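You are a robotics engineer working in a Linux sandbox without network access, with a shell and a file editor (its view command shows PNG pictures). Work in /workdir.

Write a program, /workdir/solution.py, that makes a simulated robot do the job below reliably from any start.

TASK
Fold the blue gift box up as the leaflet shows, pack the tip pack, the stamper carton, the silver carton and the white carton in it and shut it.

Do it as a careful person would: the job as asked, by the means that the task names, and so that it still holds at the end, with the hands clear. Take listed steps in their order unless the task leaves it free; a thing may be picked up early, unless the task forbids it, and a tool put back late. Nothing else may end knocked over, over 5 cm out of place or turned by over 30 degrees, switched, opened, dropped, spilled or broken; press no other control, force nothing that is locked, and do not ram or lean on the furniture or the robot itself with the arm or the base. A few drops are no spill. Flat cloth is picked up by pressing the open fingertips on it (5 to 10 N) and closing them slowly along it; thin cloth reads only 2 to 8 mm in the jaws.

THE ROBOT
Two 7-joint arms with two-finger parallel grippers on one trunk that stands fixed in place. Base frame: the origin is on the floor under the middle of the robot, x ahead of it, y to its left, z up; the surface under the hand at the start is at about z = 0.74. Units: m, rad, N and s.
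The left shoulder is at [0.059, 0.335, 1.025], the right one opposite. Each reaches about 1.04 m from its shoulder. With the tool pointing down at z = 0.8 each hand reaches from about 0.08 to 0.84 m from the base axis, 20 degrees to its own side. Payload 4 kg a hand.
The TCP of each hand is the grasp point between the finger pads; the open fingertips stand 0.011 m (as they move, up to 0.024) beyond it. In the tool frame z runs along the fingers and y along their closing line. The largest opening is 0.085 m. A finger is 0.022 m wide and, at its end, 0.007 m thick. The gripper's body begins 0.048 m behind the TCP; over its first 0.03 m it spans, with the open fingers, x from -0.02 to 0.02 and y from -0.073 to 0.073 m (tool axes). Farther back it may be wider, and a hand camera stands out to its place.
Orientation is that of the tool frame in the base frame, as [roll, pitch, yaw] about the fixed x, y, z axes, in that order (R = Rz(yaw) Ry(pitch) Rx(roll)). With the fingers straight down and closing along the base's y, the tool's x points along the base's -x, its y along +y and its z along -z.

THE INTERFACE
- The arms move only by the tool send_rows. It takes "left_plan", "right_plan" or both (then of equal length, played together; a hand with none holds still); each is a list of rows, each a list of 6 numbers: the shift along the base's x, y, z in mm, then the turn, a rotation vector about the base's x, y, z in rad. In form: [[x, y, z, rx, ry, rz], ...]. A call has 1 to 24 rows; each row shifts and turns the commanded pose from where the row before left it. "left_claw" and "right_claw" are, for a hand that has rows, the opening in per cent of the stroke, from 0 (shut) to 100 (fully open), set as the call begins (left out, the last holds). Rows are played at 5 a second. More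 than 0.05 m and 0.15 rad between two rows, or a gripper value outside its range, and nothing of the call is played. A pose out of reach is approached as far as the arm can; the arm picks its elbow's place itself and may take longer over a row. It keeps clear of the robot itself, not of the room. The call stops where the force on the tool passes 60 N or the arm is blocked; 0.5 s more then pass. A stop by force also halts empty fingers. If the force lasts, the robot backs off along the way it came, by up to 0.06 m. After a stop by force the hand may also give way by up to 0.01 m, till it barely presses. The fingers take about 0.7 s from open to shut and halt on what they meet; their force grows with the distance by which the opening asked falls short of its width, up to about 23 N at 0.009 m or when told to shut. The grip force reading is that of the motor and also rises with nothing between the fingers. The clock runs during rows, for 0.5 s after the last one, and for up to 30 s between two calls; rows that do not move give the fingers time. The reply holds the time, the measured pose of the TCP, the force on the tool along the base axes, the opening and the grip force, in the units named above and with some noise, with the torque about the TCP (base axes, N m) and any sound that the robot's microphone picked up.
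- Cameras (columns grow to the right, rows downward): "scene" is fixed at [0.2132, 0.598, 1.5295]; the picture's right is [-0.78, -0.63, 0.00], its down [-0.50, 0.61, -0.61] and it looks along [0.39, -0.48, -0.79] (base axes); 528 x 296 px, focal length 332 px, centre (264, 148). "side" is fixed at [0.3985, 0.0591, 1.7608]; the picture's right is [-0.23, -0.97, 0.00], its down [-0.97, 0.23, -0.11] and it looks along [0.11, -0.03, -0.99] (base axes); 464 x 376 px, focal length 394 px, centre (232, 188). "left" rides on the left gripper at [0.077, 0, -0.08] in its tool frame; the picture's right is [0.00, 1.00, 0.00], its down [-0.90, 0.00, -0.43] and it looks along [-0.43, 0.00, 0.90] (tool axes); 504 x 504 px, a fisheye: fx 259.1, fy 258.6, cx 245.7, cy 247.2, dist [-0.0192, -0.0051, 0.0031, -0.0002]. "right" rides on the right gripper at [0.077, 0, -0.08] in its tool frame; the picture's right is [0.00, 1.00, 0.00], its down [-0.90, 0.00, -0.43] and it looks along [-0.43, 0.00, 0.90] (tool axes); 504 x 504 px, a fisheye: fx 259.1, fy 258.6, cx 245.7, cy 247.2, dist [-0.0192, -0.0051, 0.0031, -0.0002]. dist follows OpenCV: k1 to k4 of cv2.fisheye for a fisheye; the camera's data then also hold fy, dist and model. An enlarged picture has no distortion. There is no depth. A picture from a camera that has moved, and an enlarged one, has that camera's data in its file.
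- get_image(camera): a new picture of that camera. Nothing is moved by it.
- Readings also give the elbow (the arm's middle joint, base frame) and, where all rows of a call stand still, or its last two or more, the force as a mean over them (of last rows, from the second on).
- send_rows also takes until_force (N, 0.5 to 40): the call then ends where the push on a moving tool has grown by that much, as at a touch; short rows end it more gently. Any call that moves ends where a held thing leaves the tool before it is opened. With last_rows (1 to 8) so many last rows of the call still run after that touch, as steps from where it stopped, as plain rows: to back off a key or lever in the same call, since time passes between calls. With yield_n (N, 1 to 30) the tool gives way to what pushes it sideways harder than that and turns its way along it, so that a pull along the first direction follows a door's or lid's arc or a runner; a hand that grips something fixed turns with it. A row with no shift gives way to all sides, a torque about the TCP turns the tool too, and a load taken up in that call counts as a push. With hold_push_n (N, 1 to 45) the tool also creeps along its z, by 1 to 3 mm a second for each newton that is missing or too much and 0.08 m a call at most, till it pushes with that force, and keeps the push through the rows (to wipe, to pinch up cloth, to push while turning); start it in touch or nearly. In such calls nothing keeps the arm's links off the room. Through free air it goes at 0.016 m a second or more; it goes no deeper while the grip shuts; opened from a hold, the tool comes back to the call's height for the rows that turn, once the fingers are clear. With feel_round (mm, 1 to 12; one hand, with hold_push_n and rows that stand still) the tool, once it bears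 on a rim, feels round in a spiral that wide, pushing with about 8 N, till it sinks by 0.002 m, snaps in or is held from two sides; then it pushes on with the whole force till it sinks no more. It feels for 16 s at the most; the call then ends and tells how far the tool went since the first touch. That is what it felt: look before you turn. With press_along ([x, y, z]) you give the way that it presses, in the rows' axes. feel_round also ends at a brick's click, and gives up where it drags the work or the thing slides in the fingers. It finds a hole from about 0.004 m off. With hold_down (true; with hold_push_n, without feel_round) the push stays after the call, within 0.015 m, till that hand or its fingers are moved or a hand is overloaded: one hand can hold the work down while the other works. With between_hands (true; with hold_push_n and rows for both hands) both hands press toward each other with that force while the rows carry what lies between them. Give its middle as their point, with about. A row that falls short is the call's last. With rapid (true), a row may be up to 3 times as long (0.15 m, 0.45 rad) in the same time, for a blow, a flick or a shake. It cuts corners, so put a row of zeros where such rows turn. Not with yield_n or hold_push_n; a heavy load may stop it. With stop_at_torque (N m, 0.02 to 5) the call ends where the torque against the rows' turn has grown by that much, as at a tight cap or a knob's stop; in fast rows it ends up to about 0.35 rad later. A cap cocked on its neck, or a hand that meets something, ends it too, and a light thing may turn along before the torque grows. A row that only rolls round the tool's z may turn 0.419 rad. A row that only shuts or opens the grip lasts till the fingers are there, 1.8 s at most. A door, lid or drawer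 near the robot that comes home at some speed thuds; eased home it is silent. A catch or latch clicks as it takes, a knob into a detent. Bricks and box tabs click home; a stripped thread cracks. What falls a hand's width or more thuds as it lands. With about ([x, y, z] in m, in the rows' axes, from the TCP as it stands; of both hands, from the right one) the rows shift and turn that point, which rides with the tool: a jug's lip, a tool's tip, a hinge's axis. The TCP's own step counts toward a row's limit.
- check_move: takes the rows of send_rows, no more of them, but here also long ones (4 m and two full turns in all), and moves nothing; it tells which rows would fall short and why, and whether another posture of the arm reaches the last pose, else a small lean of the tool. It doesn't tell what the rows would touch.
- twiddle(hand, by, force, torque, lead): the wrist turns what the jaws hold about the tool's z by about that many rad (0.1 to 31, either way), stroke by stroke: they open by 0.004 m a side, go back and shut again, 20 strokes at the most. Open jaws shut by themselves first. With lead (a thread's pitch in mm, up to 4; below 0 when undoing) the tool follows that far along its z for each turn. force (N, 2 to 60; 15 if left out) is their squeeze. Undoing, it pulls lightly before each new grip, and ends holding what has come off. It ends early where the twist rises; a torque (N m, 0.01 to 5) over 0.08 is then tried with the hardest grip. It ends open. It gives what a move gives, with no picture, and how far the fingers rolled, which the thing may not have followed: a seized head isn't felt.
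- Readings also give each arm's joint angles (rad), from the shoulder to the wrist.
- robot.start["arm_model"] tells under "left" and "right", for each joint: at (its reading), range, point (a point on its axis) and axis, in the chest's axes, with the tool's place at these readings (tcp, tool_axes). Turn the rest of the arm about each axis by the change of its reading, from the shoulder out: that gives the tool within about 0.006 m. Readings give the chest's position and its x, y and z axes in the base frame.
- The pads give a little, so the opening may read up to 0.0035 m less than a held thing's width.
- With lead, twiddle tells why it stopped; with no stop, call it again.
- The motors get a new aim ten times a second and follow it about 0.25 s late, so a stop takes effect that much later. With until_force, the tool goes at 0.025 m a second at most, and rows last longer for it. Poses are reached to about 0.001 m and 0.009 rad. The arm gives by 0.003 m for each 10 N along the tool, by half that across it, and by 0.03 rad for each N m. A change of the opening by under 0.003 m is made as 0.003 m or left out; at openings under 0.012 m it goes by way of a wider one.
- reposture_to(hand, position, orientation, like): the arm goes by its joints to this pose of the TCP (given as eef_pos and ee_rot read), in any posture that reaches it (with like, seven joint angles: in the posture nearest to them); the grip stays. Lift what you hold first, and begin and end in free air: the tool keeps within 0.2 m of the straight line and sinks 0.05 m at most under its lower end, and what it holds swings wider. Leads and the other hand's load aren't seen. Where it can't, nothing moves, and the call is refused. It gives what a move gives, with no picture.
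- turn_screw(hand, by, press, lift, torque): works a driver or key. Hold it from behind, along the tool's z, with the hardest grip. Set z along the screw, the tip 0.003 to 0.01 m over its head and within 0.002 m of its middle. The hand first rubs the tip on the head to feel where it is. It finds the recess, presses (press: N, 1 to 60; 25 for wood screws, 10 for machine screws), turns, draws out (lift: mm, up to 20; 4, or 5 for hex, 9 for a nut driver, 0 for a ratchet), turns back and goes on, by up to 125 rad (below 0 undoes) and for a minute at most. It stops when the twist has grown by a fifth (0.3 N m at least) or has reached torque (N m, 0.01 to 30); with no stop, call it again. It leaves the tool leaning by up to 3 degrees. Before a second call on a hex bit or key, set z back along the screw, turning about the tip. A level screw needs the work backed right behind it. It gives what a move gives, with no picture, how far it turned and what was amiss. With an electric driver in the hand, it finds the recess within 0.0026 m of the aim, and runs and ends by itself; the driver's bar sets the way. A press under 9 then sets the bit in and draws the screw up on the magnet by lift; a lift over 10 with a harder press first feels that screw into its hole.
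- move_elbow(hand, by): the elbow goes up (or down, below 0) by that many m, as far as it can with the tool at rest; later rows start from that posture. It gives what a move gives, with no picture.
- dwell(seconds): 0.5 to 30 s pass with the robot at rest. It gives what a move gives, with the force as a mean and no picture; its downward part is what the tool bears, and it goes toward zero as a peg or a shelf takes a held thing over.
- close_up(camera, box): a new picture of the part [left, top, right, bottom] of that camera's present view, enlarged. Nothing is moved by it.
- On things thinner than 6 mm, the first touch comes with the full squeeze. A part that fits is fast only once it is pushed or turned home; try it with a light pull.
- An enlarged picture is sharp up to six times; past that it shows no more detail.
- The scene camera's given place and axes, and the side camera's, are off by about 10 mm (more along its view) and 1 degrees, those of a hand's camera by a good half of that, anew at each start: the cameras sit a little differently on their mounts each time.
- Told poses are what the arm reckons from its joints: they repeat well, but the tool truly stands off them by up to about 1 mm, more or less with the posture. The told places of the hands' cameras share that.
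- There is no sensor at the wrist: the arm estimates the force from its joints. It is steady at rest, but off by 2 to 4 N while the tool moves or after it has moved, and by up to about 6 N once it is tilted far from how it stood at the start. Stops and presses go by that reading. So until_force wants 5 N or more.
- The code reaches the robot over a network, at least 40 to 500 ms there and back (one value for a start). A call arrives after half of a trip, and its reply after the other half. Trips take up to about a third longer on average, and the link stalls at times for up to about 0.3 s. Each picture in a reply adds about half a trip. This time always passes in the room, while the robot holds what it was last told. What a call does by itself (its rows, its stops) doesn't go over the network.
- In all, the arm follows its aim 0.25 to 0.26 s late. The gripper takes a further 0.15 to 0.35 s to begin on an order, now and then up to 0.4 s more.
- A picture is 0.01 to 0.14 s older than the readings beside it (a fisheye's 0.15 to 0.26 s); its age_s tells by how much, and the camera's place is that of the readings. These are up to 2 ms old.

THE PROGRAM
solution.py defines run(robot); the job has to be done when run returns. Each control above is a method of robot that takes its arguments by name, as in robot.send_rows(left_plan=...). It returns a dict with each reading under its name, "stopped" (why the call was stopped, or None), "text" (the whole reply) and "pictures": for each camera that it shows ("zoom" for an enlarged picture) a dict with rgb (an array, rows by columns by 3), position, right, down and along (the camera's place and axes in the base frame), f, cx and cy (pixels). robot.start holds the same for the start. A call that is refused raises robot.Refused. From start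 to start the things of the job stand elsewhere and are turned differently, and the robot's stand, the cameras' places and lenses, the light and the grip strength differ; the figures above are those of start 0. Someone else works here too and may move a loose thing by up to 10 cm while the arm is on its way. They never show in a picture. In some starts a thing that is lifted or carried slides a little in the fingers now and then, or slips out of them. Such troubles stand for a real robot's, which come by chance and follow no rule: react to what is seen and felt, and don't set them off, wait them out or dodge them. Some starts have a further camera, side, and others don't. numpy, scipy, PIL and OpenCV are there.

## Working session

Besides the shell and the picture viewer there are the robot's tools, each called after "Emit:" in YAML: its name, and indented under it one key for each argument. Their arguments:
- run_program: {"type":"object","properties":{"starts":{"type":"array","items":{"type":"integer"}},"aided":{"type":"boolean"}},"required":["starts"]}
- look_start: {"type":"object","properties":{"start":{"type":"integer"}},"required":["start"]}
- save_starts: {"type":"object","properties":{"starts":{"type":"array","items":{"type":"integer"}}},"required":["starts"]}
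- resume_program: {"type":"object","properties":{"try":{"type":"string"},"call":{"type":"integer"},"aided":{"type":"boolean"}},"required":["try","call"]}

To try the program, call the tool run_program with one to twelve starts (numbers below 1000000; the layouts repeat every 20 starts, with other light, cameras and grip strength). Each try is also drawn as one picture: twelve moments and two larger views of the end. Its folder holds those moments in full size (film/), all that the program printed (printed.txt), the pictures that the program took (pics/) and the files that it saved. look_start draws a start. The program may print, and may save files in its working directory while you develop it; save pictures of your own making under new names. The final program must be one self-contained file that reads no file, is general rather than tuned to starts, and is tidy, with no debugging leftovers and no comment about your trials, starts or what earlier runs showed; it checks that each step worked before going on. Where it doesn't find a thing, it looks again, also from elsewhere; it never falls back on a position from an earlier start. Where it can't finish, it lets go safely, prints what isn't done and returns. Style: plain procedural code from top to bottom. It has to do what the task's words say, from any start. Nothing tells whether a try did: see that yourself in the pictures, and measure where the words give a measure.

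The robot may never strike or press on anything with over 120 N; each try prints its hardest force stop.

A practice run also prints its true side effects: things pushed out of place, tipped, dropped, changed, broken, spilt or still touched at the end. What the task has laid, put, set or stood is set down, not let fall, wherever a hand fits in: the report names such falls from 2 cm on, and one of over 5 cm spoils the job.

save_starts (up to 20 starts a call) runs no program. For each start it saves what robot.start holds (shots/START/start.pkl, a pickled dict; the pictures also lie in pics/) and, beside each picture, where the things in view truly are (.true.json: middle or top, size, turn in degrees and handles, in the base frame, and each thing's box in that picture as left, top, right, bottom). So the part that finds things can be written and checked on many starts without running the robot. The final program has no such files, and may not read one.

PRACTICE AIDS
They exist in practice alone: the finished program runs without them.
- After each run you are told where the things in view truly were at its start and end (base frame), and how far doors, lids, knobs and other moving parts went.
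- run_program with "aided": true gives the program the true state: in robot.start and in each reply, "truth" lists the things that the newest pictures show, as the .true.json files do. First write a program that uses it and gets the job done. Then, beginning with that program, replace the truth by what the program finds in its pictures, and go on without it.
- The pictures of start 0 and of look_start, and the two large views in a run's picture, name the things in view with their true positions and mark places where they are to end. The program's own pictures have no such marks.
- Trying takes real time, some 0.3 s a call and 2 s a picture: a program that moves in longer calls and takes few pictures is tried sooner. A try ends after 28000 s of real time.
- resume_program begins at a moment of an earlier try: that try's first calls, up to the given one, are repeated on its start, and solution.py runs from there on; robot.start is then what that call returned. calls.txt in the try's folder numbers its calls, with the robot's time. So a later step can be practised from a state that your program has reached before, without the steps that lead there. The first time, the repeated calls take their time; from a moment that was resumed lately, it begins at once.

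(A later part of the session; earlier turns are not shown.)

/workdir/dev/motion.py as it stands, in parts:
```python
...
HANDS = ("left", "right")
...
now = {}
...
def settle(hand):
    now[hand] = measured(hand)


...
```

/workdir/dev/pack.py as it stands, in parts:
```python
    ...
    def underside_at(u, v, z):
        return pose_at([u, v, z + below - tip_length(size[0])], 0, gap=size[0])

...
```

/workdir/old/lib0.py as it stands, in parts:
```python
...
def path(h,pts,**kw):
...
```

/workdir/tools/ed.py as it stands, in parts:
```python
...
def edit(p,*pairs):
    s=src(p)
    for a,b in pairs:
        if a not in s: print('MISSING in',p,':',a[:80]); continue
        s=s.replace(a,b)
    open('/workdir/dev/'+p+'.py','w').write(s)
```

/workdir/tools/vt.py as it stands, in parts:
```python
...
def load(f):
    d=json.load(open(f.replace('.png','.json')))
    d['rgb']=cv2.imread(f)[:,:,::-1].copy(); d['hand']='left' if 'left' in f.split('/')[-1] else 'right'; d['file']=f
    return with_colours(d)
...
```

```bash
cd /workdir && cat dev/fold.py dev/pack.py; cat last.sh sum.sh tools/ed.py
```

```text
def survey():
    """Find the flat blank, and learn from it how the hand cameras sit."""
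    for x in (450, 520, 380):
        pictures = []
        for y, z, spin in ((330, 1000, 180), (60, 960, 180), (60, 1000, 0), (330, 960, 0)):
            move_both([x, y, z, -spin, 0, 0], [x + 10, y - 270, z, spin, 0, 0], 85, rest=2)
            pictures += [photo(hand) for hand in HANDS]
        score, counts, box, mounts = find_blank(pictures)
        log('survey', score, counts, box, mounts)  # dbg
        if score > 0.8 and min(sum(counts[0::2]), sum(counts[1::2])) > 250:
            now.update(box=box, mounts=mounts, survey=pictures)
            return
    raise RuntimeError("no flat blank is to be seen")


def vantage(hand, height=230):
    """A pose from which the hand's camera sees the box; the left one stands farther back as the work goes on."""
    v, lean = (190, 20) if now["creases"].get("back wall", 0.0) > 20 else (130, 10) if "front wall" in now["creases"] else (60, 10)
    v, lean = (-80, -10) if hand == "right" else (v, lean)
    return pose_at([0, v, height], 90 * np.sign(lean), (0, lean), 85, frame=[*now["box"][:3], WORK[3]])


def look(*creases):
    """Look at the box from above with the hands that are free, and read these creases anew."""
    for height in (230, 300):
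        free = [hand for hand in HANDS if hand != now["holder"]]
        require(move({hand: [vantage(hand, height)] for hand in free}, dict.fromkeys(free, 85), rest=2))
        for hand in free:
            settle(hand)
        pictures = [photo(hand) for hand in HANDS]
        if find_box(pictures):
            for name in creases:
                read_crease(pictures, name, range(0, 91 if name in ("lid", "flap") else 121, 3))
            if creases:
                find_box(pictures)
            seen(creases)  # dbg
            return
    raise RuntimeError("the box isn't to be seen")


def press_on(hand, spot, toward, lean, gap):
    """Pin the card down at a spot with a hand that leans out of the other's way; false if it isn't felt there."""
    go(hand, [pose_at([*spot, 95], toward, lean * unit(toward), gap)], gap)
    go(hand, [shifted(hand, [0, 0, -40])])
    height = 55 - touch_down(hand, 62, 7)
    st(f'press {height:.1f}', hand)  # dbg
    if not -3 < height < 15:
        go(hand, [shifted(hand, [0, 0, 95 - height])])
        return False
    bear(hand, 35)
    now["holder"] = hand
    if spot[1] > 66:
        now["creases"]["base"] = now["creases"].pop("back wall", 0.0)
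    return True


def let_go():
    hand, now["holder"] = now["holder"], None
    if "base" in now["creases"]:
        now["creases"]["back wall"] = now["creases"].pop("base")
    if hand:
        let_up(hand, 5)
        go(hand, [shifted(hand, [0, 0, 90])], pace=20.0)


def stand_clear():
    """Open the jaws a little and lift both hands off the work."""
    let_go()
    wait(0.5)
    for hand in HANDS:
        settle(hand)
        move({hand: [now[hand]]}, {hand: gap_of(hand) + 20}, rest=3)
        move({hand: [shifted(hand, [0, 0, max(TABLE + 140 - now[hand][2], 0)])]}, pace=15.0)


def hold(hand, spot, toward, lean, gap):
    for _ in range(4):
        if now["holder"] == hand and np.linalg.norm(to_frame(now["box"], tip_of(hand))[:2] - spot) < 12:
            return
        if now["holder"]:
            let_go()
            look()
        press_on(hand, spot, toward, lean, gap)
        look()
    raise RuntimeError("the box couldn't be held down")


def stance(name):
    """The jaws' opening at a panel, and the lean that keeps the inner finger off the card."""
    return (85.0, 3.0) if PANELS[name][2][0] else (32.0, 8.0)


def beside(name, reach, height, gap=None):
    """The hand's pose with the outer finger's inner edge so far out from a panel's crease and so high."""
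    (crease, out), (wide, lean) = PANELS[name][1:3], stance(name)
    return pose_at([*(crease + reach * out), height], 90 * abs(out[0]), lean * out, gap or wide, out)


def pinching(name, height=18.0, gap=3.0):
    return beside(name, 1.5 + 18 * np.tan(np.radians(stance(name)[1])), height, gap)


def length_of(name):
    crease, out, outline = PANELS[name][1:]
    return ((outline - crease) @ out)[np.abs((outline - crease) @ out[::-1]) < 15].max()


def sweep(name, first, last, floor=0.0):
    """The finger's way as it pushes a panel from one angle to another: under its edge first, then behind its face."""
    degrees = np.linspace(first, last, int(abs(last - first) / 5) + 2)
    behind, angles, length = np.interp(degrees, [55, 60], [0, 1]), np.radians(degrees), length_of(name)
    reaches = (length - 11) * np.cos(angles) + 1.5 * behind * np.sin(angles)
    heights = (length - 5.5 - 5.5 * behind) * np.sin(angles) + floor * (1 - behind) + 1.5 * behind * (1 - np.cos(angles))
    return [beside(name, reach, height) for reach, height in zip(reaches, heights)]


def tip_up(hand, name):
    """Catch a panel's edge with the inside of a finger and push it up to 60 degrees, unless it stands higher."""
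    angle, floor = now["creases"].get(name, 0.0), 0.0
    first, outside = max(angle - 10, 0.0), length_of(name) * np.cos(np.radians(min(angle, 90))) + 6
    go(hand, [beside(name, outside, 90)], stance(name)[0])
    if first < 5:
        go(hand, [beside(name, outside, 9)])
        first, floor = 0.0, max(8 - touch_down(hand, 13), -3.0)
        go(hand, [beside(name, outside, floor), sweep(name, 0, 0, floor)[0]], pace=3.0)
        st(f'edge {name} {floor:.1f}', hand)  # dbg
    else:
        go(hand, [beside(name, outside, (length_of(name) - 11) * np.sin(np.radians(first)))], pace=15.0)
    go(hand, sweep(name, first, max(first, 60), floor), pace=4.0)
    return max(first, 60)


def fold_over(hand, name, top, seconds, newtons=0):
    """Fold a panel well past upright and keep it there a while, since the crease springs back."""
    go(hand, sweep(name, tip_up(hand, name), top), pace=8.0)
    if newtons:
        way = rot_z(now["box"][3]) @ [*(-0.45 * PANELS[name][2]), -0.9]
        go(hand, [now[hand]], rest=5 * seconds - 1, hold_push_n=newtons, press_along=way.tolist())
        st(f'over {name}', hand)  # dbg
        settle(hand)
    else:
        wait(seconds)
        st(f'over {name}', hand)  # dbg
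    go(hand, sweep(name, top, 60) + [beside(name, 24, 36), beside(name, 24, 90)], pace=15.0)
    now["creases"][name] = 0.57 * top + newtons / 2


def take_panel(hand, name):
    """Stand a panel up and pinch it."""
    go(hand, sweep(name, tip_up(hand, name), 110), pace=6.0)
    st(f'tipped {name}', hand)  # dbg
    go(hand, sweep(name, 110, 70) + [beside(name, 16, 66), beside(name, 40, 66), beside(name, 40, 18)], pace=12.0)
    st(f'backed {name}', hand)  # dbg
    go(hand, [pinching(name, gap=None)], pace=6.0)
    if stance(name)[0] > 32:
        go(hand, [pinching(name, gap=58), pinching(name, gap=32)], 32, pace=7.0, rest=1)
    go(hand, [pinching(name)], 0, pace=4.0, rest=2)
    st(f'pinch {name}', hand)  # dbg
    now["creases"][name] = 82.0
    return 1.0 < gap_of(hand) < 6


def slide_blank():
    """Stand the left side up and, by it, slide the blank to where both hands reach all of it."""
    toward = float(np.clip(-105 - now["box"][3], -90, 20))
    hold("right", 38 * unit(toward) + (10, 0), toward, 30, 60)
    places = plan_slide(now["survey"])
    if take_panel("left", "left side"):
        let_up("right", 5)
        now["holder"] = None
        go("right", [shifted("right", [0, 0, 90]), vantage("right") + [0, -120, 0, 0, 0, 0]])
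        way = []
        for now["box"] in [now["box"], *places]:
            way.append(pinching("left side", 19.5))
        go("left", way, pace=12.0, turn_pace=4.0)
        st('slid', 'left')  # dbg
        now["goal"] = places[-1]
    go("left", [now["left"]], 85, rest=3)
    go("left", [shifted("left", [0, 0, 70])], pace=15.0)
    now["creases"]["left side"] = 60.0


def raise_side(name):
    hold("right", (-15 * PANELS[name][2][0], -35), -90, 30, 60)
    fold_over("left", name, 130, 5, 12)


def fold_ear(hand, name):
    """Push an ear round with the shut fingers, low down so that its side doesn't tip over instead."""
    if hand == "left":
        hold("right", (-15, -35), -90, 30, 60)
    else:
        hold("left", (0, 25), 90, 20, 30)
    signs, top = np.sign(PANELS[name][1]), 142
    spin = 0 if name == "left back ear" else 90 * signs[1]

    def peg(angle, clear=0.0, height=None):
        place = [np.interp(angle, [0, 90, 150], [83, 84, 88]), 60.2] + 33 * unit(angle + 90) + (13.5 + clear) * unit(angle)
        lean = signs * [np.interp(angle, [0, 90, 150], [15 if spin else 5, 0, -4]), np.interp(angle, [0, 60], [8, 14])]
        return pose_at([*(signs * place), height or np.interp(angle, [40, 90], [9, 20])], spin, lean)
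    go(hand, [peg(0, 18, 80)], 0)
    go(hand, [peg(0, 18)], pace=25.0)
    go(hand, [peg(angle) for angle in np.linspace(0, top, 11)], pace=12.0)
    wait(4)
    st(f'ear {name}', hand)  # dbg
    go(hand, [peg(angle) for angle in np.arange(top, 59, -15)] + [peg(60, 0, 80)], pace=20.0)
    now["creases"][name] = 0.58 * top


def at_front(v, z, lean=(0, 0), gap=0.0, finger=-1):
    """The right hand's pose over the front wall, by the inner edge of its outer finger (or its inner one, +1)."""
    return pose_at([44, v, z], 0, lean, gap, (0, finger))


def roll_inner_wall():
    """Carry the front wall up by the inner wall, turn that over the ears, and end with a finger on either side."""
    if not take_panel("right", "inner wall"):
        return False
    go("right", [at_front(*([-66.6, 1.4] + 54.7 * unit(180 - wall) + 18 * unit(100 - wall / 5)), (0, wall / 5 - 10))
                 for wall in np.linspace(0, 92, 13)], pace=6.0)
    wait(4)
    st('carried', 'right')  # dbg
    over = [at_front(*([-64, 55] + 25 * unit(180 - angle) + 1.5 * unit(270 - angle)), (0, 5 - (angle - 100) * 0.19), 24) for angle in range(100, 181, 10)]
    go("right", over[:1], 24, pace=4.0, rest=2)
    go("right", over, pace=5.0)
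    st('over', 'right')  # dbg
    go("right", [at_front(-39, 56.5, (0, -10))], 0, pace=4.0, rest=2)
    go("right", [at_front(-37, 56.5, (0, 6))], pace=4.0)
    go("right", [at_front(-36, 56.5, (0, 6), 36, 1)], 36, pace=5.0, rest=2)
    st('reopen', 'right')  # dbg
    return True


def straddle_front_wall():
    """Take a rolled front wall that has sprung open between the fingers again."""
    def pushing(wall, gap=60.0):
        return at_front(*([-66.6, 1.4] + 38 * unit(180 - wall) + 1.5 * unit(270 - wall)), (0, -20), gap)
    first = now["creases"]["front wall"] - 15
    go("right", [pushing(first) + [0, 0, 70, 0, 0, 0]], 60)
    go("right", [pushing(wall) for wall in np.linspace(first, 90, 8)], pace=8.0)
    st('upright', 'right')  # dbg
    go("right", [pushing(90, 38)], 38, pace=4.0, rest=1)
    st('straddle', 'right')  # dbg
    return True


def lock_front_wall():
    """Squeeze the inner wall against the front wall, and press it down till its tabs are in their slots."""
    hold("left", (0, 25), 90, 20, 30)
    if not (straddle_front_wall if now["creases"].get("inner wall", 0.0) > 60 and now["creases"].get("front wall", 0.0) > 25 else roll_inner_wall)():
        raise RuntimeError("the inner wall wasn't caught")
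    for gap, v, z in ((36, -73, 42), (30, -73, 32), (20, -72, 26), (0, -69, 25)):
        go("right", [at_front(v, z, (0, 0), max(gap, 9))], gap, pace=3.0, rest=2)
        st(f'squeeze {gap}', 'right')  # dbg
    wait(3)
    st('waited', 'right')  # dbg
    go("right", [at_front(-68, 24, (12, 0), 9)], 15, turn_pace=4.0, rest=1)
    st('eased', 'right')  # dbg
    go("right", [now["right"]], 0, rest=5)
    st('shut', 'right')  # dbg
    let_go()
    ridge = [pose_at([-48, -62, z], 90, (-5, 10)) for z in (72, 35)]
    go("left", [pose_at([-48, 0, 90], 90, (-5, 20)), ridge[0]], 0, pace=20.0)
    go("left", [ridge[1]], pace=3.0, rest=2)
    st('ridge', 'left', 'right')  # dbg
    for _ in range(4):
        go("right", [shifted("right", 7 * give("right"))], pace=3.0, rest=2)
        st('rdown', 'left', 'right')  # dbg
    go("right", [now["right"]], 40, rest=4)
    st('open', 'left', 'right')  # dbg
    wait(3)
    go("left", [ridge[0]], pace=6.0)
    st('up', 'left', 'right')  # dbg
    go("left", [pose_at([0, 80, 120], 90, (0, 10))])
    go("right", [shifted("right", [0, 0, 80])], pace=15.0)
    now["creases"].update(dict.fromkeys([name for name in now["creases"] if "back ear" not in name] + ["front wall", "wall top", "inner wall"], 90.0))


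def raise_back_wall(top, flap_at_top, back_to):
    """Carry the back wall up by the lid's flap, and ease it back to an angle."""
    hold("right", (0, 15), -90, 20, 40)

    def held(wall, flap, reach=18.0, gap=0.0):
        return pose_at([0, *([66.6, 1.4] + 171.2 * unit(wall) + reach * unit(wall + flap))], 0, (0, 90 - wall - flap), gap)
    wall, flap = now["creases"].get("back wall", 0.0), max(now["creases"]["flap"], 62.0)
    go("left", [held(wall, flap, 80, 42)], 42)
    go("left", [held(wall, flap, 20, 42)], pace=10.0)
    go("left", [held(wall, flap)], 0, pace=4.0, rest=4)
    st('pinch flap', 'left')  # dbg
    if 1.0 < gap_of("left") < 6:
        way = [(angle, np.interp(angle, [wall, top], [flap, flap_at_top])) for angle in np.linspace(wall, top, 10)]
        go("left", [held(*angles) for angles in way], pace=15.0)
        wait(3 if back_to else 0.5)
        st('carried', 'left')  # dbg
        wall, flap = back_to, np.interp(back_to, [0, 40], [75, 58])
        go("left", [held(*angles) for angles in np.linspace(way[-1], (wall, flap), 8)], pace=15.0, rest=0 if back_to else 10)
        now["creases"].update({"back wall": 8 + back_to / 2, "flap": 52.0})
    go("left", [held(wall, flap, 20, 42)], 42, rest=3)
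    go("left", [held(wall, flap, 80, 42)], pace=20.0)


def fold_lid_part(name, top, seconds):
    hold("right", (0, 142), -90, 30, 40)
    fold_over("left", name, top, seconds)


SLOTS = {"tip pack": (-19.5, 5), "stamper carton": (22.5, 2), "silver carton": (-56, 0), "white carton": (56, 0)}


def over_item(place, height, back=0.0):
    """The right hand's pose with its jaws along the item, leaning home where the arm wouldn't reach."""
    spin = (place[3] + 210) % 180 - 120
    at = place[:2] - back * unit(spin)
    out = at - SHOULDERS["right"]
    short = max(np.hypot(np.linalg.norm(out), place[2] + height - 715) - 730, 0.0)
    return np.array([*at, place[2] + height, spin, *(-np.degrees(1.3 * short / 310) * out / np.linalg.norm(out))])


def look_closely(name, guess):
    """Look at an item from straight above and aslant, and end with the open jaws over it."""
    pictures = []
    for height, back in ((125, 65), (62, 0)):
        go("right", [over_item(guess, height, back)], 85, rest=2)
        pictures.append(photo("right"))
    return fit_item(pictures, name, guess)


def look_around(y):
    pictures = []
    for x in sorted((420, 590), key=lambda x: abs(x - now["right"][0])):
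        go("right", [[x, y, TABLE + 260, 90 if y < 0 else -90, 0, 0]], 85, rest=2)
        settle("right")
        pictures.append(photo("right"))
    return pictures


def find_item(name):
    """Where the item lies: looked for where it was last, then all over the table."""
    place, size = look_closely(name, now["items"][name]) if name in now["items"] else (None, None)
    for y in (-240, 60, -330, -120):
        if place is not None:
            break
        rise("right", 120)
        pictures = look_around(y)
        for other in ITEMS:
            if other == name or other not in now["items"]:
                score, guess = match_top(pictures, other, ITEMS[other], np.array([530, y, BOARD + ITEMS[other][2]]), 310, 2.0, range(0, 180, 5))
                log('   rough', other, f'{score:.2f}', guess, item_error(other, guess))  # dbg
                now["items"].pop(other, None)
                if score > 0.2:
                    now["items"][other] = guess
        if name in now["items"]:
            place, size = look_closely(name, now["items"][name])
    if place is None:
        raise RuntimeError(f"the {name} isn't to be seen")
    now["items"][name] = place
    return place, size


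def lies_in_slot(name, place, slack):
    off = to_frame(now["box"], place[:3])[:2] - SLOTS[name]
    return abs(off[0]) < slack and abs(off[1]) < slack + 5 and abs((place[3] - now["box"][3]) % 180 - 90) < 1.6 * slack


def pick(place, size):
    """Take an item by its ends; gives how far its underside lies below the TCP, or None if it wasn't caught."""
    in_box = np.all(np.abs(to_frame(now["box"], place[:3])[:2]) < (80, 65))
    below = min(size[2] - 11, 10) + tip_length(size[0])
    go("right", [over_item(place, 35)], min(size[0] + (10 if in_box else 24), 85), pace=15.0, rest=2)
    if not go("right", [over_item(place, below - size[2])], pace=5.0, until_force=9):
        go("right", [now["right"]], size[0] - 12, rest=5)
        st('grip', 'right')  # dbg
        if -5 < gap_of("right") - size[0] < 3:
            return below
        go("right", [now["right"]], size[0] + 10, rest=4)
    st('missed', 'right')  # dbg
    rise("right", 100)
    return None


def put(name, size, below):
    """Carry the held item low to the box, lower it a little aside from its neighbour and set it down in its slot."""
    def underside_at(u, v, z):
        return pose_at([u, v, z + below - tip_length(size[0])], 0, gap=size[0])

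    def carried(poses, **options):
        stopped = move({"right": poses}, carrying=True, **options)
        st(f'carried {stopped}', 'right')  # dbg
        return not stopped and gap_of("right") > size[0] - 6
    u, v = SLOTS[name]
    aside = u + 6 * np.sign(u)
    height = 42 if to_frame(now["box"], now["right"][:3])[1] < -150 else 62
    held = carried([shifted("right", [0, 0, TABLE + height + below - now["right"][2]])], pace=15.0)
    if held and carried([underside_at(aside, -140, height), underside_at(aside, -120, 62)], pace=30.0, rest=2):
        find_box([photo(hand) for hand in HANDS])
        seen()  # dbg
        held = carried([underside_at(aside, v, 62)], pace=20.0, rest=1)
        held = held and carried([underside_at(aside, v, 20), underside_at(u, v, 6)], pace=5.0, until_force=6)
    if gap_of("right") > size[0] - 6 and force("right")[2] < 5:
        touch_down("right", now["right"][2] - below - TABLE + 3)
    st('down', 'right')  # dbg
    go("right", [now["right"]], size[0] + 8, rest=4)
    now["items"][name] = np.append(now["right"][:2], [TABLE + size[2], now["right"][3] + 90])
    rise("right", 90)


def pack(name, slack):
    """Take the item and put it in till it is seen to lie in its slot."""
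    for tries_left in range(5, -1, -1):
        try:
            place, size = find_item(name)
            if lies_in_slot(name, place, slack if tries_left > 2 else 9):
                return now["packed"].add(name)
            below = tries_left and pick(place, size)
            if below:
                put(name, size, below)
        except RuntimeError as trouble:
            print(f"Packing the {name}: {trouble}")
            log('!!', trouble)  # dbg
            stand_clear()
    raise RuntimeError(f"the {name} doesn't lie in the box")


def on_lid(angle, reach=48.0):
    """The left hand's pose with its shut fingers on the lid's outside, while the back wall stands."""
    away = 1.4 + 11 * abs(np.cos(np.radians(angle + 15)))
    return pose_at([0, *([66.6, 49.3] + reach * unit(90 + angle) + away * unit(angle))], 90, (0, 15))


def swing_lid():
    """Push the lid up from behind and over the box, while the right hand keeps the box from sliding off."""
    def behind(wall):
        reach, lean = np.interp(wall, [50, 90], [160, 100]), np.interp(wall, [40, 90], [40, 15])
        return pose_at([0, *([66.6, 1.4] + reach * unit(wall) + 12.5 * unit(wall - 90))], 90, (0, lean))
    go("right", [pose_at([0, -72.5, z], -90, (0, -25)) for z in (100, 60)], 0, pace=20.0)
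    if not 8 < touch_down("right", 20) < 18:
        raise RuntimeError("the front wall wasn't felt")
    bear("right", 16)
    now["holder"] = "right"
    look()
    st('hold', 'right')  # dbg
    if np.any(np.abs(to_frame(now["box"], tip_of("right"))[:2] - (0, -72.5)) > (15, 5)):
        raise RuntimeError("the box has moved")
    first = now["creases"]["back wall"]
    go("left", [pose_at([0, 300, z], 90, (0, 40)) for z in (190, 55)], 0)
    go("left", [behind(wall) for wall in np.linspace(first - 8, 90, 10)], pace=12.0)
    st('lid up', 'left', 'right')  # dbg
    go("left", [on_lid(angle, 50) for angle in np.linspace(5, 65, 13)], pace=6.0)
    wait(3)
    st('lid 65', 'left', 'right')  # dbg
    let_up("right", 3)
    now["holder"] = None


def shut_lid():
    def tucking(v, z, lean=-5):
        return pose_at([0, v, z], -90, (0, lean))
    look()
    swing_lid()
    go("right", [tucking(-94, 53, -25), tucking(-96, 75, -25), tucking(-103, 73)], pace=6.0)
    go("left", [on_lid(67)], pace=4.0)
    st('ready', 'left', 'right')  # dbg
    go("right", [tucking(-85, 69), tucking(-74, 64), tucking(-64, 59)], pace=4.0)
    st('tucked', 'left', 'right')  # dbg
    require(move({"left": [on_lid(73), on_lid(80)], "right": [tucking(-66, 55)]}, pace=2.0))
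    st('lid 80', 'left', 'right')  # dbg
    go("right", [tucking(-91, 61), tucking(-111, 100)], pace=10.0)
    go("left", [on_lid(90)], pace=2.0)
    st('lid 90', 'left')  # dbg
    go("right", [tucking(-58, 100, -20), tucking(-58, 75, -20)], pace=15.0)
    touch_down("right", 28, 12)
    st('flush', 'left', 'right')  # dbg
    wait(4)
    require(move({hand: [shifted(hand, [0, 0, 60])] for hand in HANDS}, pace=6.0))
    st('off')  # dbg
    now["creases"].update(dict.fromkeys(PANELS.keys() - {"base"}, 90.0))
    wait(4)
#!/bin/bash
# last.sh [pattern] [lines] [width]: logs of the newest batch
cd /workdir/runs; n=$(ls | tail -1 | cut -d_ -f1); date
for d in ${n}_*; do echo "#### $d"; grep -E "${1:-.}" $d/log.txt | tail -n ${2:-200} | cut -c1-${3:-220}; done
#!/bin/bash
# sum.sh [batch]: short summary of a batch
cd /workdir/runs; n=${1:-$(ls | tail -1 | cut -d_ -f1)}; date
for d in ${n}_*; do echo "## $d: $(grep -E '^==' $d/log.txt | sed -E 's/== //; s/ \(call ([0-9]+),.*/ \1/' | awk '{c=$NF; $NF=""; if(NR>1) printf "%s ", c-p; p=c}')"; grep -E '>>|!!|Not done|missed|left the' $d/log.txt | grep -v 'heard: click, click' | cut -c1-170 | uniq -c; grep -A3 Traceback $d/printed.txt; tail -2 $d/log.txt | cut -c1-170; done
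def src(p): return open('/workdir/dev/'+p+'.py').read()
def between(p,a,b):
    s=src(p); i=s.index(a); return s[i:s.index(b,i)] if b else s[i:]
def edit(p,*pairs):
    s=src(p)
    for a,b in pairs:
        if a not in s: print('MISSING in',p,':',a[:80]); continue
        s=s.replace(a,b)
    open('/workdir/dev/'+p+'.py','w').write(s)
```

Emit:
run_program:
  starts: [30,12]
  aided: true

```text
start 30: the program ran to its end; ended at 33 s after 14 calls; force stops 0; side effects: none; picture: runs/057_start30/film.png
truly, at the start (base frame, m): blue gift box middle [0.562, 0.174, 0.741], turned 28.0 degrees; tip pack middle [0.603, -0.08, 0.756], turned -154.0 degrees; blue gift box inside top [0.561, 0.176, 0.743], turned 28.0 degrees; stamper carton middle [0.638, -0.144, 0.76], turned -151.0 degrees; silver carton middle [0.67, -0.203, 0.759], turned -153.0 degrees; white carton middle [0.701, -0.259, 0.759], turned -152.0 degrees; blue gift box back wall middle [0.519, 0.254, 0.741], turned to -0.0 degrees (shut 90.0, open 0.0); blue gift box left side middle [0.469, 0.124, 0.741], turned to -0.0 degrees (shut 90.0, open 0.0); blue gift box left back ear middle [0.426, 0.204, 0.741], turned to 0.0 degrees (shut 90.0, open 0.0); blue gift box front wall middle [0.605, 0.094, 0.741], turned to -0.0 degrees (shut 90.0, open 0.0); blue gift box lid middle [0.478, 0.329, 0.741], turned to -0.0 degrees (shut 90.0, open 0.0); blue gift box left front ear middle [0.513, 0.043, 0.741], turned to -0.0 degrees (shut 90.0, open 0.0); blue gift box right side middle [0.655, 0.224, 0.741], turned to -0.0 degrees (shut 90.0, open 0.0); blue gift box left lid wing middle [0.393, 0.287, 0.741], turned to 0.0 degrees (shut 90.0, open 0.0); blue gift box right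 back ear middle [0.612, 0.303, 0.741], turned to 0.0 degrees (shut 90.0, open 0.0); blue gift box wall top middle [0.618, 0.07, 0.741], turned to -0.0 degrees (shut 90.0, open 0.0)
truly, at the end (base frame, m): blue gift box middle [0.562, 0.174, 0.741], turned 28.0 degrees; tip pack middle [0.603, -0.08, 0.756], turned -154.0 degrees; blue gift box inside top [0.561, 0.176, 0.743], turned 28.0 degrees; stamper carton middle [0.638, -0.144, 0.76], turned -151.0 degrees; silver carton middle [0.67, -0.203, 0.759], turned -153.0 degrees; white carton middle [0.701, -0.259, 0.759], turned -152.0 degrees; blue gift box lid middle [0.478, 0.329, 0.741], turned to -0.0 degrees (shut 90.0, open 0.0); blue gift box lid flap middle [0.44, 0.401, 0.741], turned to -0.0 degrees (shut 90.0, open 0.0); blue gift box left lid wing middle [0.393, 0.287, 0.741], turned to 0.0 degrees (shut 90.0, open 0.0); blue gift box back wall middle [0.519, 0.254, 0.741], turned to -0.0 degrees (shut 90.0, open 0.0); blue gift box right lid wing middle [0.561, 0.377, 0.741], turned to 0.0 degrees (shut 90.0, open 0.0); blue gift box left back ear middle [0.426, 0.204, 0.741], turned to 0.0 degrees (shut 90.0, open 0.0); blue gift box right back ear middle [0.612, 0.303, 0.741], turned to 0.0 degrees (shut 90.0, open 0.0); blue gift box left side middle [0.469, 0.124, 0.741], turned to -0.0 degrees (shut 90.0, open 0.0); blue gift box right side middle [0.655, 0.224, 0.741], turned to -0.0 degrees (shut 90.0, open 0.0); blue gift box front wall middle [0.605, 0.094, 0.741], turned to -0.0 degrees (shut 90.0, open 0.0)
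truly, parts that move: blue gift box back wall turns from 90 (shut) to 0 (open) degrees: -0 at the start, -0 to -0 on the way, -0 at the end; blue gift box left side turns from 90 (shut) to 0 (open) degrees: -0 at the start, -0 to -0 on the way, -0 at the end; blue gift box left back ear turns from 90 (shut) to 0 (open) degrees: 0 at the start, 0 to 0 on the way, 0 at the end; blue gift box front wall turns from 90 (shut) to 0 (open) degrees: -0 at the start, -0 to -0 on the way, -0 at the end; blue gift box lid turns from 90 (shut) to 0 (open) degrees: -0 at the start, -0 to -0 on the way, -0 at the end; blue gift box left front ear turns from 90 (shut) to 0 (open) degrees: -0 at the start, -0 to -0 on the way, -0 at the end; blue gift box right side turns from 90 (shut) to 0 (open) degrees: -0 at the start, -0 to -0 on the way, -0 at the end; blue gift box left lid wing turns from 90 (shut) to 0 (open) degrees: 0 at the start, 0 to 0 on the way, 0 at the end

start 12: the program ran to its end; ended at 37 s after 14 calls; force stops 0; side effects: none; picture: runs/057_start12/film.png
truly, at the start (base frame, m): blue gift box middle [0.468, 0.068, 0.741], turned -98.0 degrees; tip pack middle [0.527, -0.117, 0.756], turned 163.0 degrees; blue gift box inside top [0.47, 0.068, 0.743], turned -98.0 degrees; stamper carton middle [0.51, -0.188, 0.76], turned 166.0 degrees; silver carton middle [0.494, -0.254, 0.759], turned 164.0 degrees; white carton middle [0.479, -0.316, 0.759], turned 165.0 degrees; cream parts board middle [0.502, -0.219, 0.744], turned 166.0 degrees; blue gift box front wall middle [0.378, 0.081, 0.741], turned to -0.0 degrees (shut 90.0, open 0.0); blue gift box left side middle [0.483, 0.173, 0.741], turned to -0.0 degrees (shut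 90.0, open 0.0); blue gift box wall top middle [0.351, 0.085, 0.741], turned to -0.0 degrees (shut 90.0, open 0.0); blue gift box back wall middle [0.558, 0.055, 0.741], turned to -0.0 degrees (shut 90.0, open 0.0); blue gift box right side middle [0.453, -0.036, 0.741], turned to -0.0 degrees (shut 90.0, open 0.0); blue gift box left front ear middle [0.392, 0.186, 0.741], turned to -0.0 degrees (shut 90.0, open 0.0); blue gift box inner wall middle [0.324, 0.089, 0.741], turned to -0.0 degrees (shut 90.0, open 0.0); blue gift box right front ear middle [0.362, -0.023, 0.741], turned to -0.0 degrees (shut 90.0, open 0.0); blue gift box left back ear middle [0.572, 0.16, 0.741], turned to 0.0 degrees (shut 90.0, open 0.0)
truly, at the end (base frame, m): blue gift box middle [0.468, 0.068, 0.741], turned -98.0 degrees; tip pack middle [0.527, -0.117, 0.756], turned 163.0 degrees; blue gift box inside top [0.47, 0.068, 0.743], turned -98.0 degrees; stamper carton middle [0.51, -0.188, 0.76], turned 166.0 degrees; silver carton middle [0.494, -0.254, 0.759], turned 164.0 degrees; white carton middle [0.479, -0.316, 0.759], turned 165.0 degrees; cream parts board middle [0.502, -0.219, 0.744], turned 166.0 degrees; blue gift box left front ear middle [0.392, 0.186, 0.741], turned to -0.0 degrees (shut 90.0, open 0.0); blue gift box left side middle [0.483, 0.173, 0.741], turned to -0.0 degrees (shut 90.0, open 0.0); blue gift box left back ear middle [0.572, 0.16, 0.741], turned to 0.0 degrees (shut 90.0, open 0.0); blue gift box front wall middle [0.378, 0.081, 0.741], turned to -0.0 degrees (shut 90.0, open 0.0); blue gift box wall top middle [0.351, 0.085, 0.741], turned to -0.0 degrees (shut 90.0, open 0.0); blue gift box inner wall middle [0.324, 0.089, 0.741], turned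 to -0.0 degrees (shut 90.0, open 0.0); blue gift box left lid wing middle [0.659, 0.137, 0.741], turned to 0.0 degrees (shut 90.0, open 0.0); blue gift box back wall middle [0.558, 0.055, 0.741], turned to -0.0 degrees (shut 90.0, open 0.0); blue gift box right side middle [0.453, -0.036, 0.741], turned to -0.0 degrees (shut 90.0, open 0.0)
truly, parts that move: blue gift box front wall turns from 90 (shut) to 0 (open) degrees: -0 at the start, -0 to -0 on the way, -0 at the end; blue gift box left side turns from 90 (shut) to 0 (open) degrees: -0 at the start, -0 to -0 on the way, -0 at the end; blue gift box wall top turns from 90 (shut) to 0 (open) degrees: -0 at the start, -0 to -0 on the way, -0 at the end; blue gift box back wall turns from 90 (shut) to 0 (open) degrees: -0 at the start, -0 to -0 on the way, -0 at the end; blue gift box right side turns from 90 (shut) to 0 (open) degrees: -0 at the start, -0 to -0 on the way, -0 at the end; blue gift box left front ear turns from 90 (shut) to 0 (open) degrees: -0 at the start, -0 to -0 on the way, -0 at the end; blue gift box inner wall turns from 90 (shut) to 0 (open) degrees: -0 at the start, -0 to -0 on the way, -0 at the end; blue gift box right front ear turns from 90 (shut) to 0 (open) degrees: -0 at the start, -0 to -0 on the way, -0 at the end
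```

```bash
cd /workdir && ./last.sh . 40 200; python3 - <<'E'
import pickle
s=pickle.load(open('/workdir/shots/10/start.pkl','rb'))
print(s['arm_model']['right'])
E
```

```text
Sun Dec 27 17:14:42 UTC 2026
#### 057_start12
start [0.2301, -0.5242, 1.3571] [-0.806, 0.674, -1.536, 1.62, 0.675, 1.511, 2.372] [0.216, 0.273, 1.4111] [0.0, 0.0, 1.0247]
   >> right hand out of reach, approached as far as the arm can: row 1
up [0.1569, -0.362, 1.4329] [-0.26, 0.251, -0.419, 1.635, 0.106, 1.278, 2.962] [0.216, 0.273, 1.4111] [0.0, 0.0, 1.0247]
330 180 [0.2891, -0.2002, 1.353] [0.538, 0.684, -0.487, 1.098, 0.304, 1.428, 2.168] [0.162, 0.3599, 1.4321] [0.0, 0.0, 1.0247]
60 180 [0.217, -0.3479, 1.415] [-0.073, 0.391, -0.499, 1.716, 0.208, 1.087, 2.649] [0.251, 0.2679, 1.3948] [0.0, 0.0, 1.0247]
60 0 [0.1771, -0.2861, 1.4261] [0.405, 0.3, 0.157, 1.658, -0.051, 1.185, -0.236] [0.1869, 0.2019, 1.4049] [0.0, 0.0, 1.0247]
330 0 [0.2409, -0.1489, 1.3591] [0.808, 0.653, 0.072, 1.208, -0.044, 1.279, -0.74] [0.1801, 0.2961, 1.4269] [0.0, 0.0, 1.0247]
   >> right hand out of reach, approached as far as the arm can: row 1
up [0.2401, -0.1489, 1.359] [0.81, 0.653, 0.072, 1.21, -0.044, 1.279, -0.74] [0.1801, 0.2961, 1.4269] [0.0, 0.0, 1.0247]
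[420, -240, 1000, 90, 0, 0] [0.147, -0.3291, 1.4369] [0.08, 0.209, -0.195, 1.787, 0.045, 1.147, 1.278] [0.1801, 0.2961, 1.4269] [0.0, 0.0, 1.0247]
   >> right hand out of reach, approached as far as the arm can: row 1
up [0.147, -0.3291, 1.4369] [0.08, 0.209, -0.195, 1.787, 0.045, 1.147, 1.276] [0.1801, 0.2961, 1.4269] [0.0, 0.0, 1.0247]
[420, -330, 1000, 90, 0, 0] [0.1339, -0.343, 1.4389] [-0.106, 0.182, -0.119, 1.82, 0.023, 1.14, 1.546] [0.1801, 0.2961, 1.4269] [0.0, 0.0, 1.0247]
   >> right hand out of reach, approached as far as the arm can: row 1
up [0.1339, -0.343, 1.4389] [-0.105, 0.182, -0.119, 1.82, 0.024, 1.14, 1.545] [0.1801, 0.2961, 1.4269] [0.0, 0.0, 1.0247]
[400, -400, 890, 50, 0, 0] [0.1861, -0.358, 1.425] [-0.175, 0.311, 0.045, 2.066, -0.023, 0.764, 1.105] [0.1801, 0.2961, 1.4269] [0.0, 0.0, 1.0247]
   >> right hand out of reach, approached as far as the arm can: row 1
up [0.1861, -0.358, 1.425] [-0.175, 0.311, 0.045, 2.065, -0.023, 0.764, 1.105] [0.1801, 0.2961, 1.4269] [0.0, 0.0, 1.0247]
[400, -400, 890, -110, 0, 0] [0.207, -0.281, 1.416] [0.37, 0.367, 0.742, 2.08, -0.333, 0.815, -1.354] [0.1801, 0.2961, 1.4269] [0.0, 0.0, 1.0247]
#### 057_start30
start [0.2511, -0.4721, 1.3719] [-0.595, 0.614, -1.34, 1.489, 0.599, 1.508, 2.403] [0.2669, 0.3779, 1.3881] [0.0, 0.0, 1.0247]
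   >> right hand out of reach, approached as far as the arm can: row 1
up [0.183, -0.3349, 1.4271] [0.002, 0.3, -0.232, 1.508, 0.07, 1.34, 2.902] [0.2669, 0.3779, 1.3881] [0.0, 0.0, 1.0247]
330 180 [0.2698, -0.1849, 1.359] [0.625, 0.656, -0.293, 1.103, 0.18, 1.408, 2.253] [0.171, 0.425, 1.4199] [0.0, 0.0, 1.0247]
60 180 [0.2079, -0.3239, 1.419] [0.079, 0.363, -0.283, 1.721, 0.112, 1.073, 2.745] [0.292, 0.3099, 1.3751] [0.0, 0.0, 1.0247]
60 0 [0.1742, -0.2691, 1.4252] [0.531, 0.307, 0.33, 1.658, -0.11, 1.194, -0.176] [0.2119, 0.2409, 1.4069] [0.0, 0.0, 1.0247]
330 0 [0.2258, -0.1299, 1.3559] [0.901, 0.661, 0.251, 1.21, -0.162, 1.29, -0.656] [0.1779, 0.3309, 1.4289] [0.0, 0.0, 1.0247]
   >> right hand out of reach, approached as far as the arm can: row 1
up [0.2248, -0.1299, 1.3561] [0.901, 0.66, 0.251, 1.21, -0.162, 1.29, -0.656] [0.1779, 0.3309, 1.4289] [0.0, 0.0, 1.0247]
[420, -240, 1000, 90, 0, 0] [0.1441, -0.316, 1.4371] [0.23, 0.204, -0.005, 1.787, -0.003, 1.15, 1.335] [0.1779, 0.3309, 1.4289] [0.0, 0.0, 1.0247]
   >> right hand out of reach, approached as far as the arm can: row 1
up [0.1449, -0.3159, 1.4371] [0.232, 0.204, -0.005, 1.787, -0.003, 1.15, 1.333] [0.1779, 0.3309, 1.4289] [0.0, 0.0, 1.0247]
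[420, -330, 1000, 90, 0, 0] [0.135, -0.3321, 1.439] [0.051, 0.178, 0.068, 1.822, -0.014, 1.145, 1.592] [0.1779, 0.3309, 1.4289] [0.0, 0.0, 1.0247]
   >> right hand out of reach, approached as far as the arm can: row 1
up [0.135, -0.3312, 1.439] [0.052, 0.18, 0.068, 1.822, -0.014, 1.145, 1.59] [0.1779, 0.3309, 1.4289] [0.0, 0.0, 1.0247]
[400, -400, 890, 50, 0, 0] [0.1931, -0.3349, 1.424] [0.007, 0.318, 0.271, 2.066, -0.12, 0.775, 1.208] [0.1779, 0.3309, 1.4289] [0.0, 0.0, 1.0247]
   >> right hand out of reach, approached as far as the arm can: row 1
up [0.1931, -0.3349, 1.424] [0.007, 0.318, 0.271, 2.066, -0.12, 0.775, 1.208] [0.1779, 0.3309, 1.4289] [0.0, 0.0, 1.0247]
[400, -400, 890, -110, 0, 0] [0.2222, -0.2419, 1.4031] [0.543, 0.44, 1.004, 2.086, -0.485, 0.869, -1.178] [0.1779, 0.3309, 1.4289] [0.0, 0.0, 1.0247]
{'at': [-0.52081, 0.38956, -1.24529, 1.56155, 0.36966, 1.45718, 2.39896], 'range': [[-3.05433, 3.05433], [-2.19911, 2.19911], [-3.05433, 3.05433], [0.03491, 2.53073], [-3.05433, 3.05433], [-2.04204, 2.04204], [-3.05433, 3.05433]], 'point': [[0.06, -0.33, -0.1284], [0.0573, -0.3347, 0.0], [0.1234, -0.3799, 0.1946], [0.1889, -0.4151, 0.3915], [0.3375, -0.2703, 0.3703], [0.4148, -0.1989, 0.3583], [0.4146, -0.1987, 0.1909]], 'axis': [[0.0, 0.0, 1.0], [0.4976, 0.8674, 0.0], [-0.3294, 0.1889, -0.9251], [-0.6012, 0.7135, 0.3598], [-0.7311, -0.6729, 0.1129], [-0.6772, 0.7358, 0.0008], [0.0002, -0.0009, 1.0]], 'slides': [False, False, False, False, False, False, False], 'tcp': [0.4146, -0.1985, 0.0488], 'tool_axes': [[-1.0, -0.0012, 0.0002], [-0.0012, 1.0, 0.0009], [-0.0002, 0.0009, -1.0]]}
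```

```bash
cd /workdir && python3 - <<'E'
import sys; sys.path.insert(0,'tools')
from ed import *
edit('fold',('''    """Find the flat blank, and learn from it how the hand cameras sit."""
''','''    """Find the flat blank, and learn from it how the hand cameras sit."""
    for hand in HANDS:
        now["reply"] = now["robot"].move_elbow(hand=hand, by=0.2)
        settle(hand)
'''))
edit('pack',('else 62\n','else 66\n'),('underside_at(aside, -120, 62)','underside_at(aside, -120, 66)'),('underside_at(aside, v, 62)','underside_at(aside, v, 66)'))
E
./mk.py
```

```text
1157 lines
```

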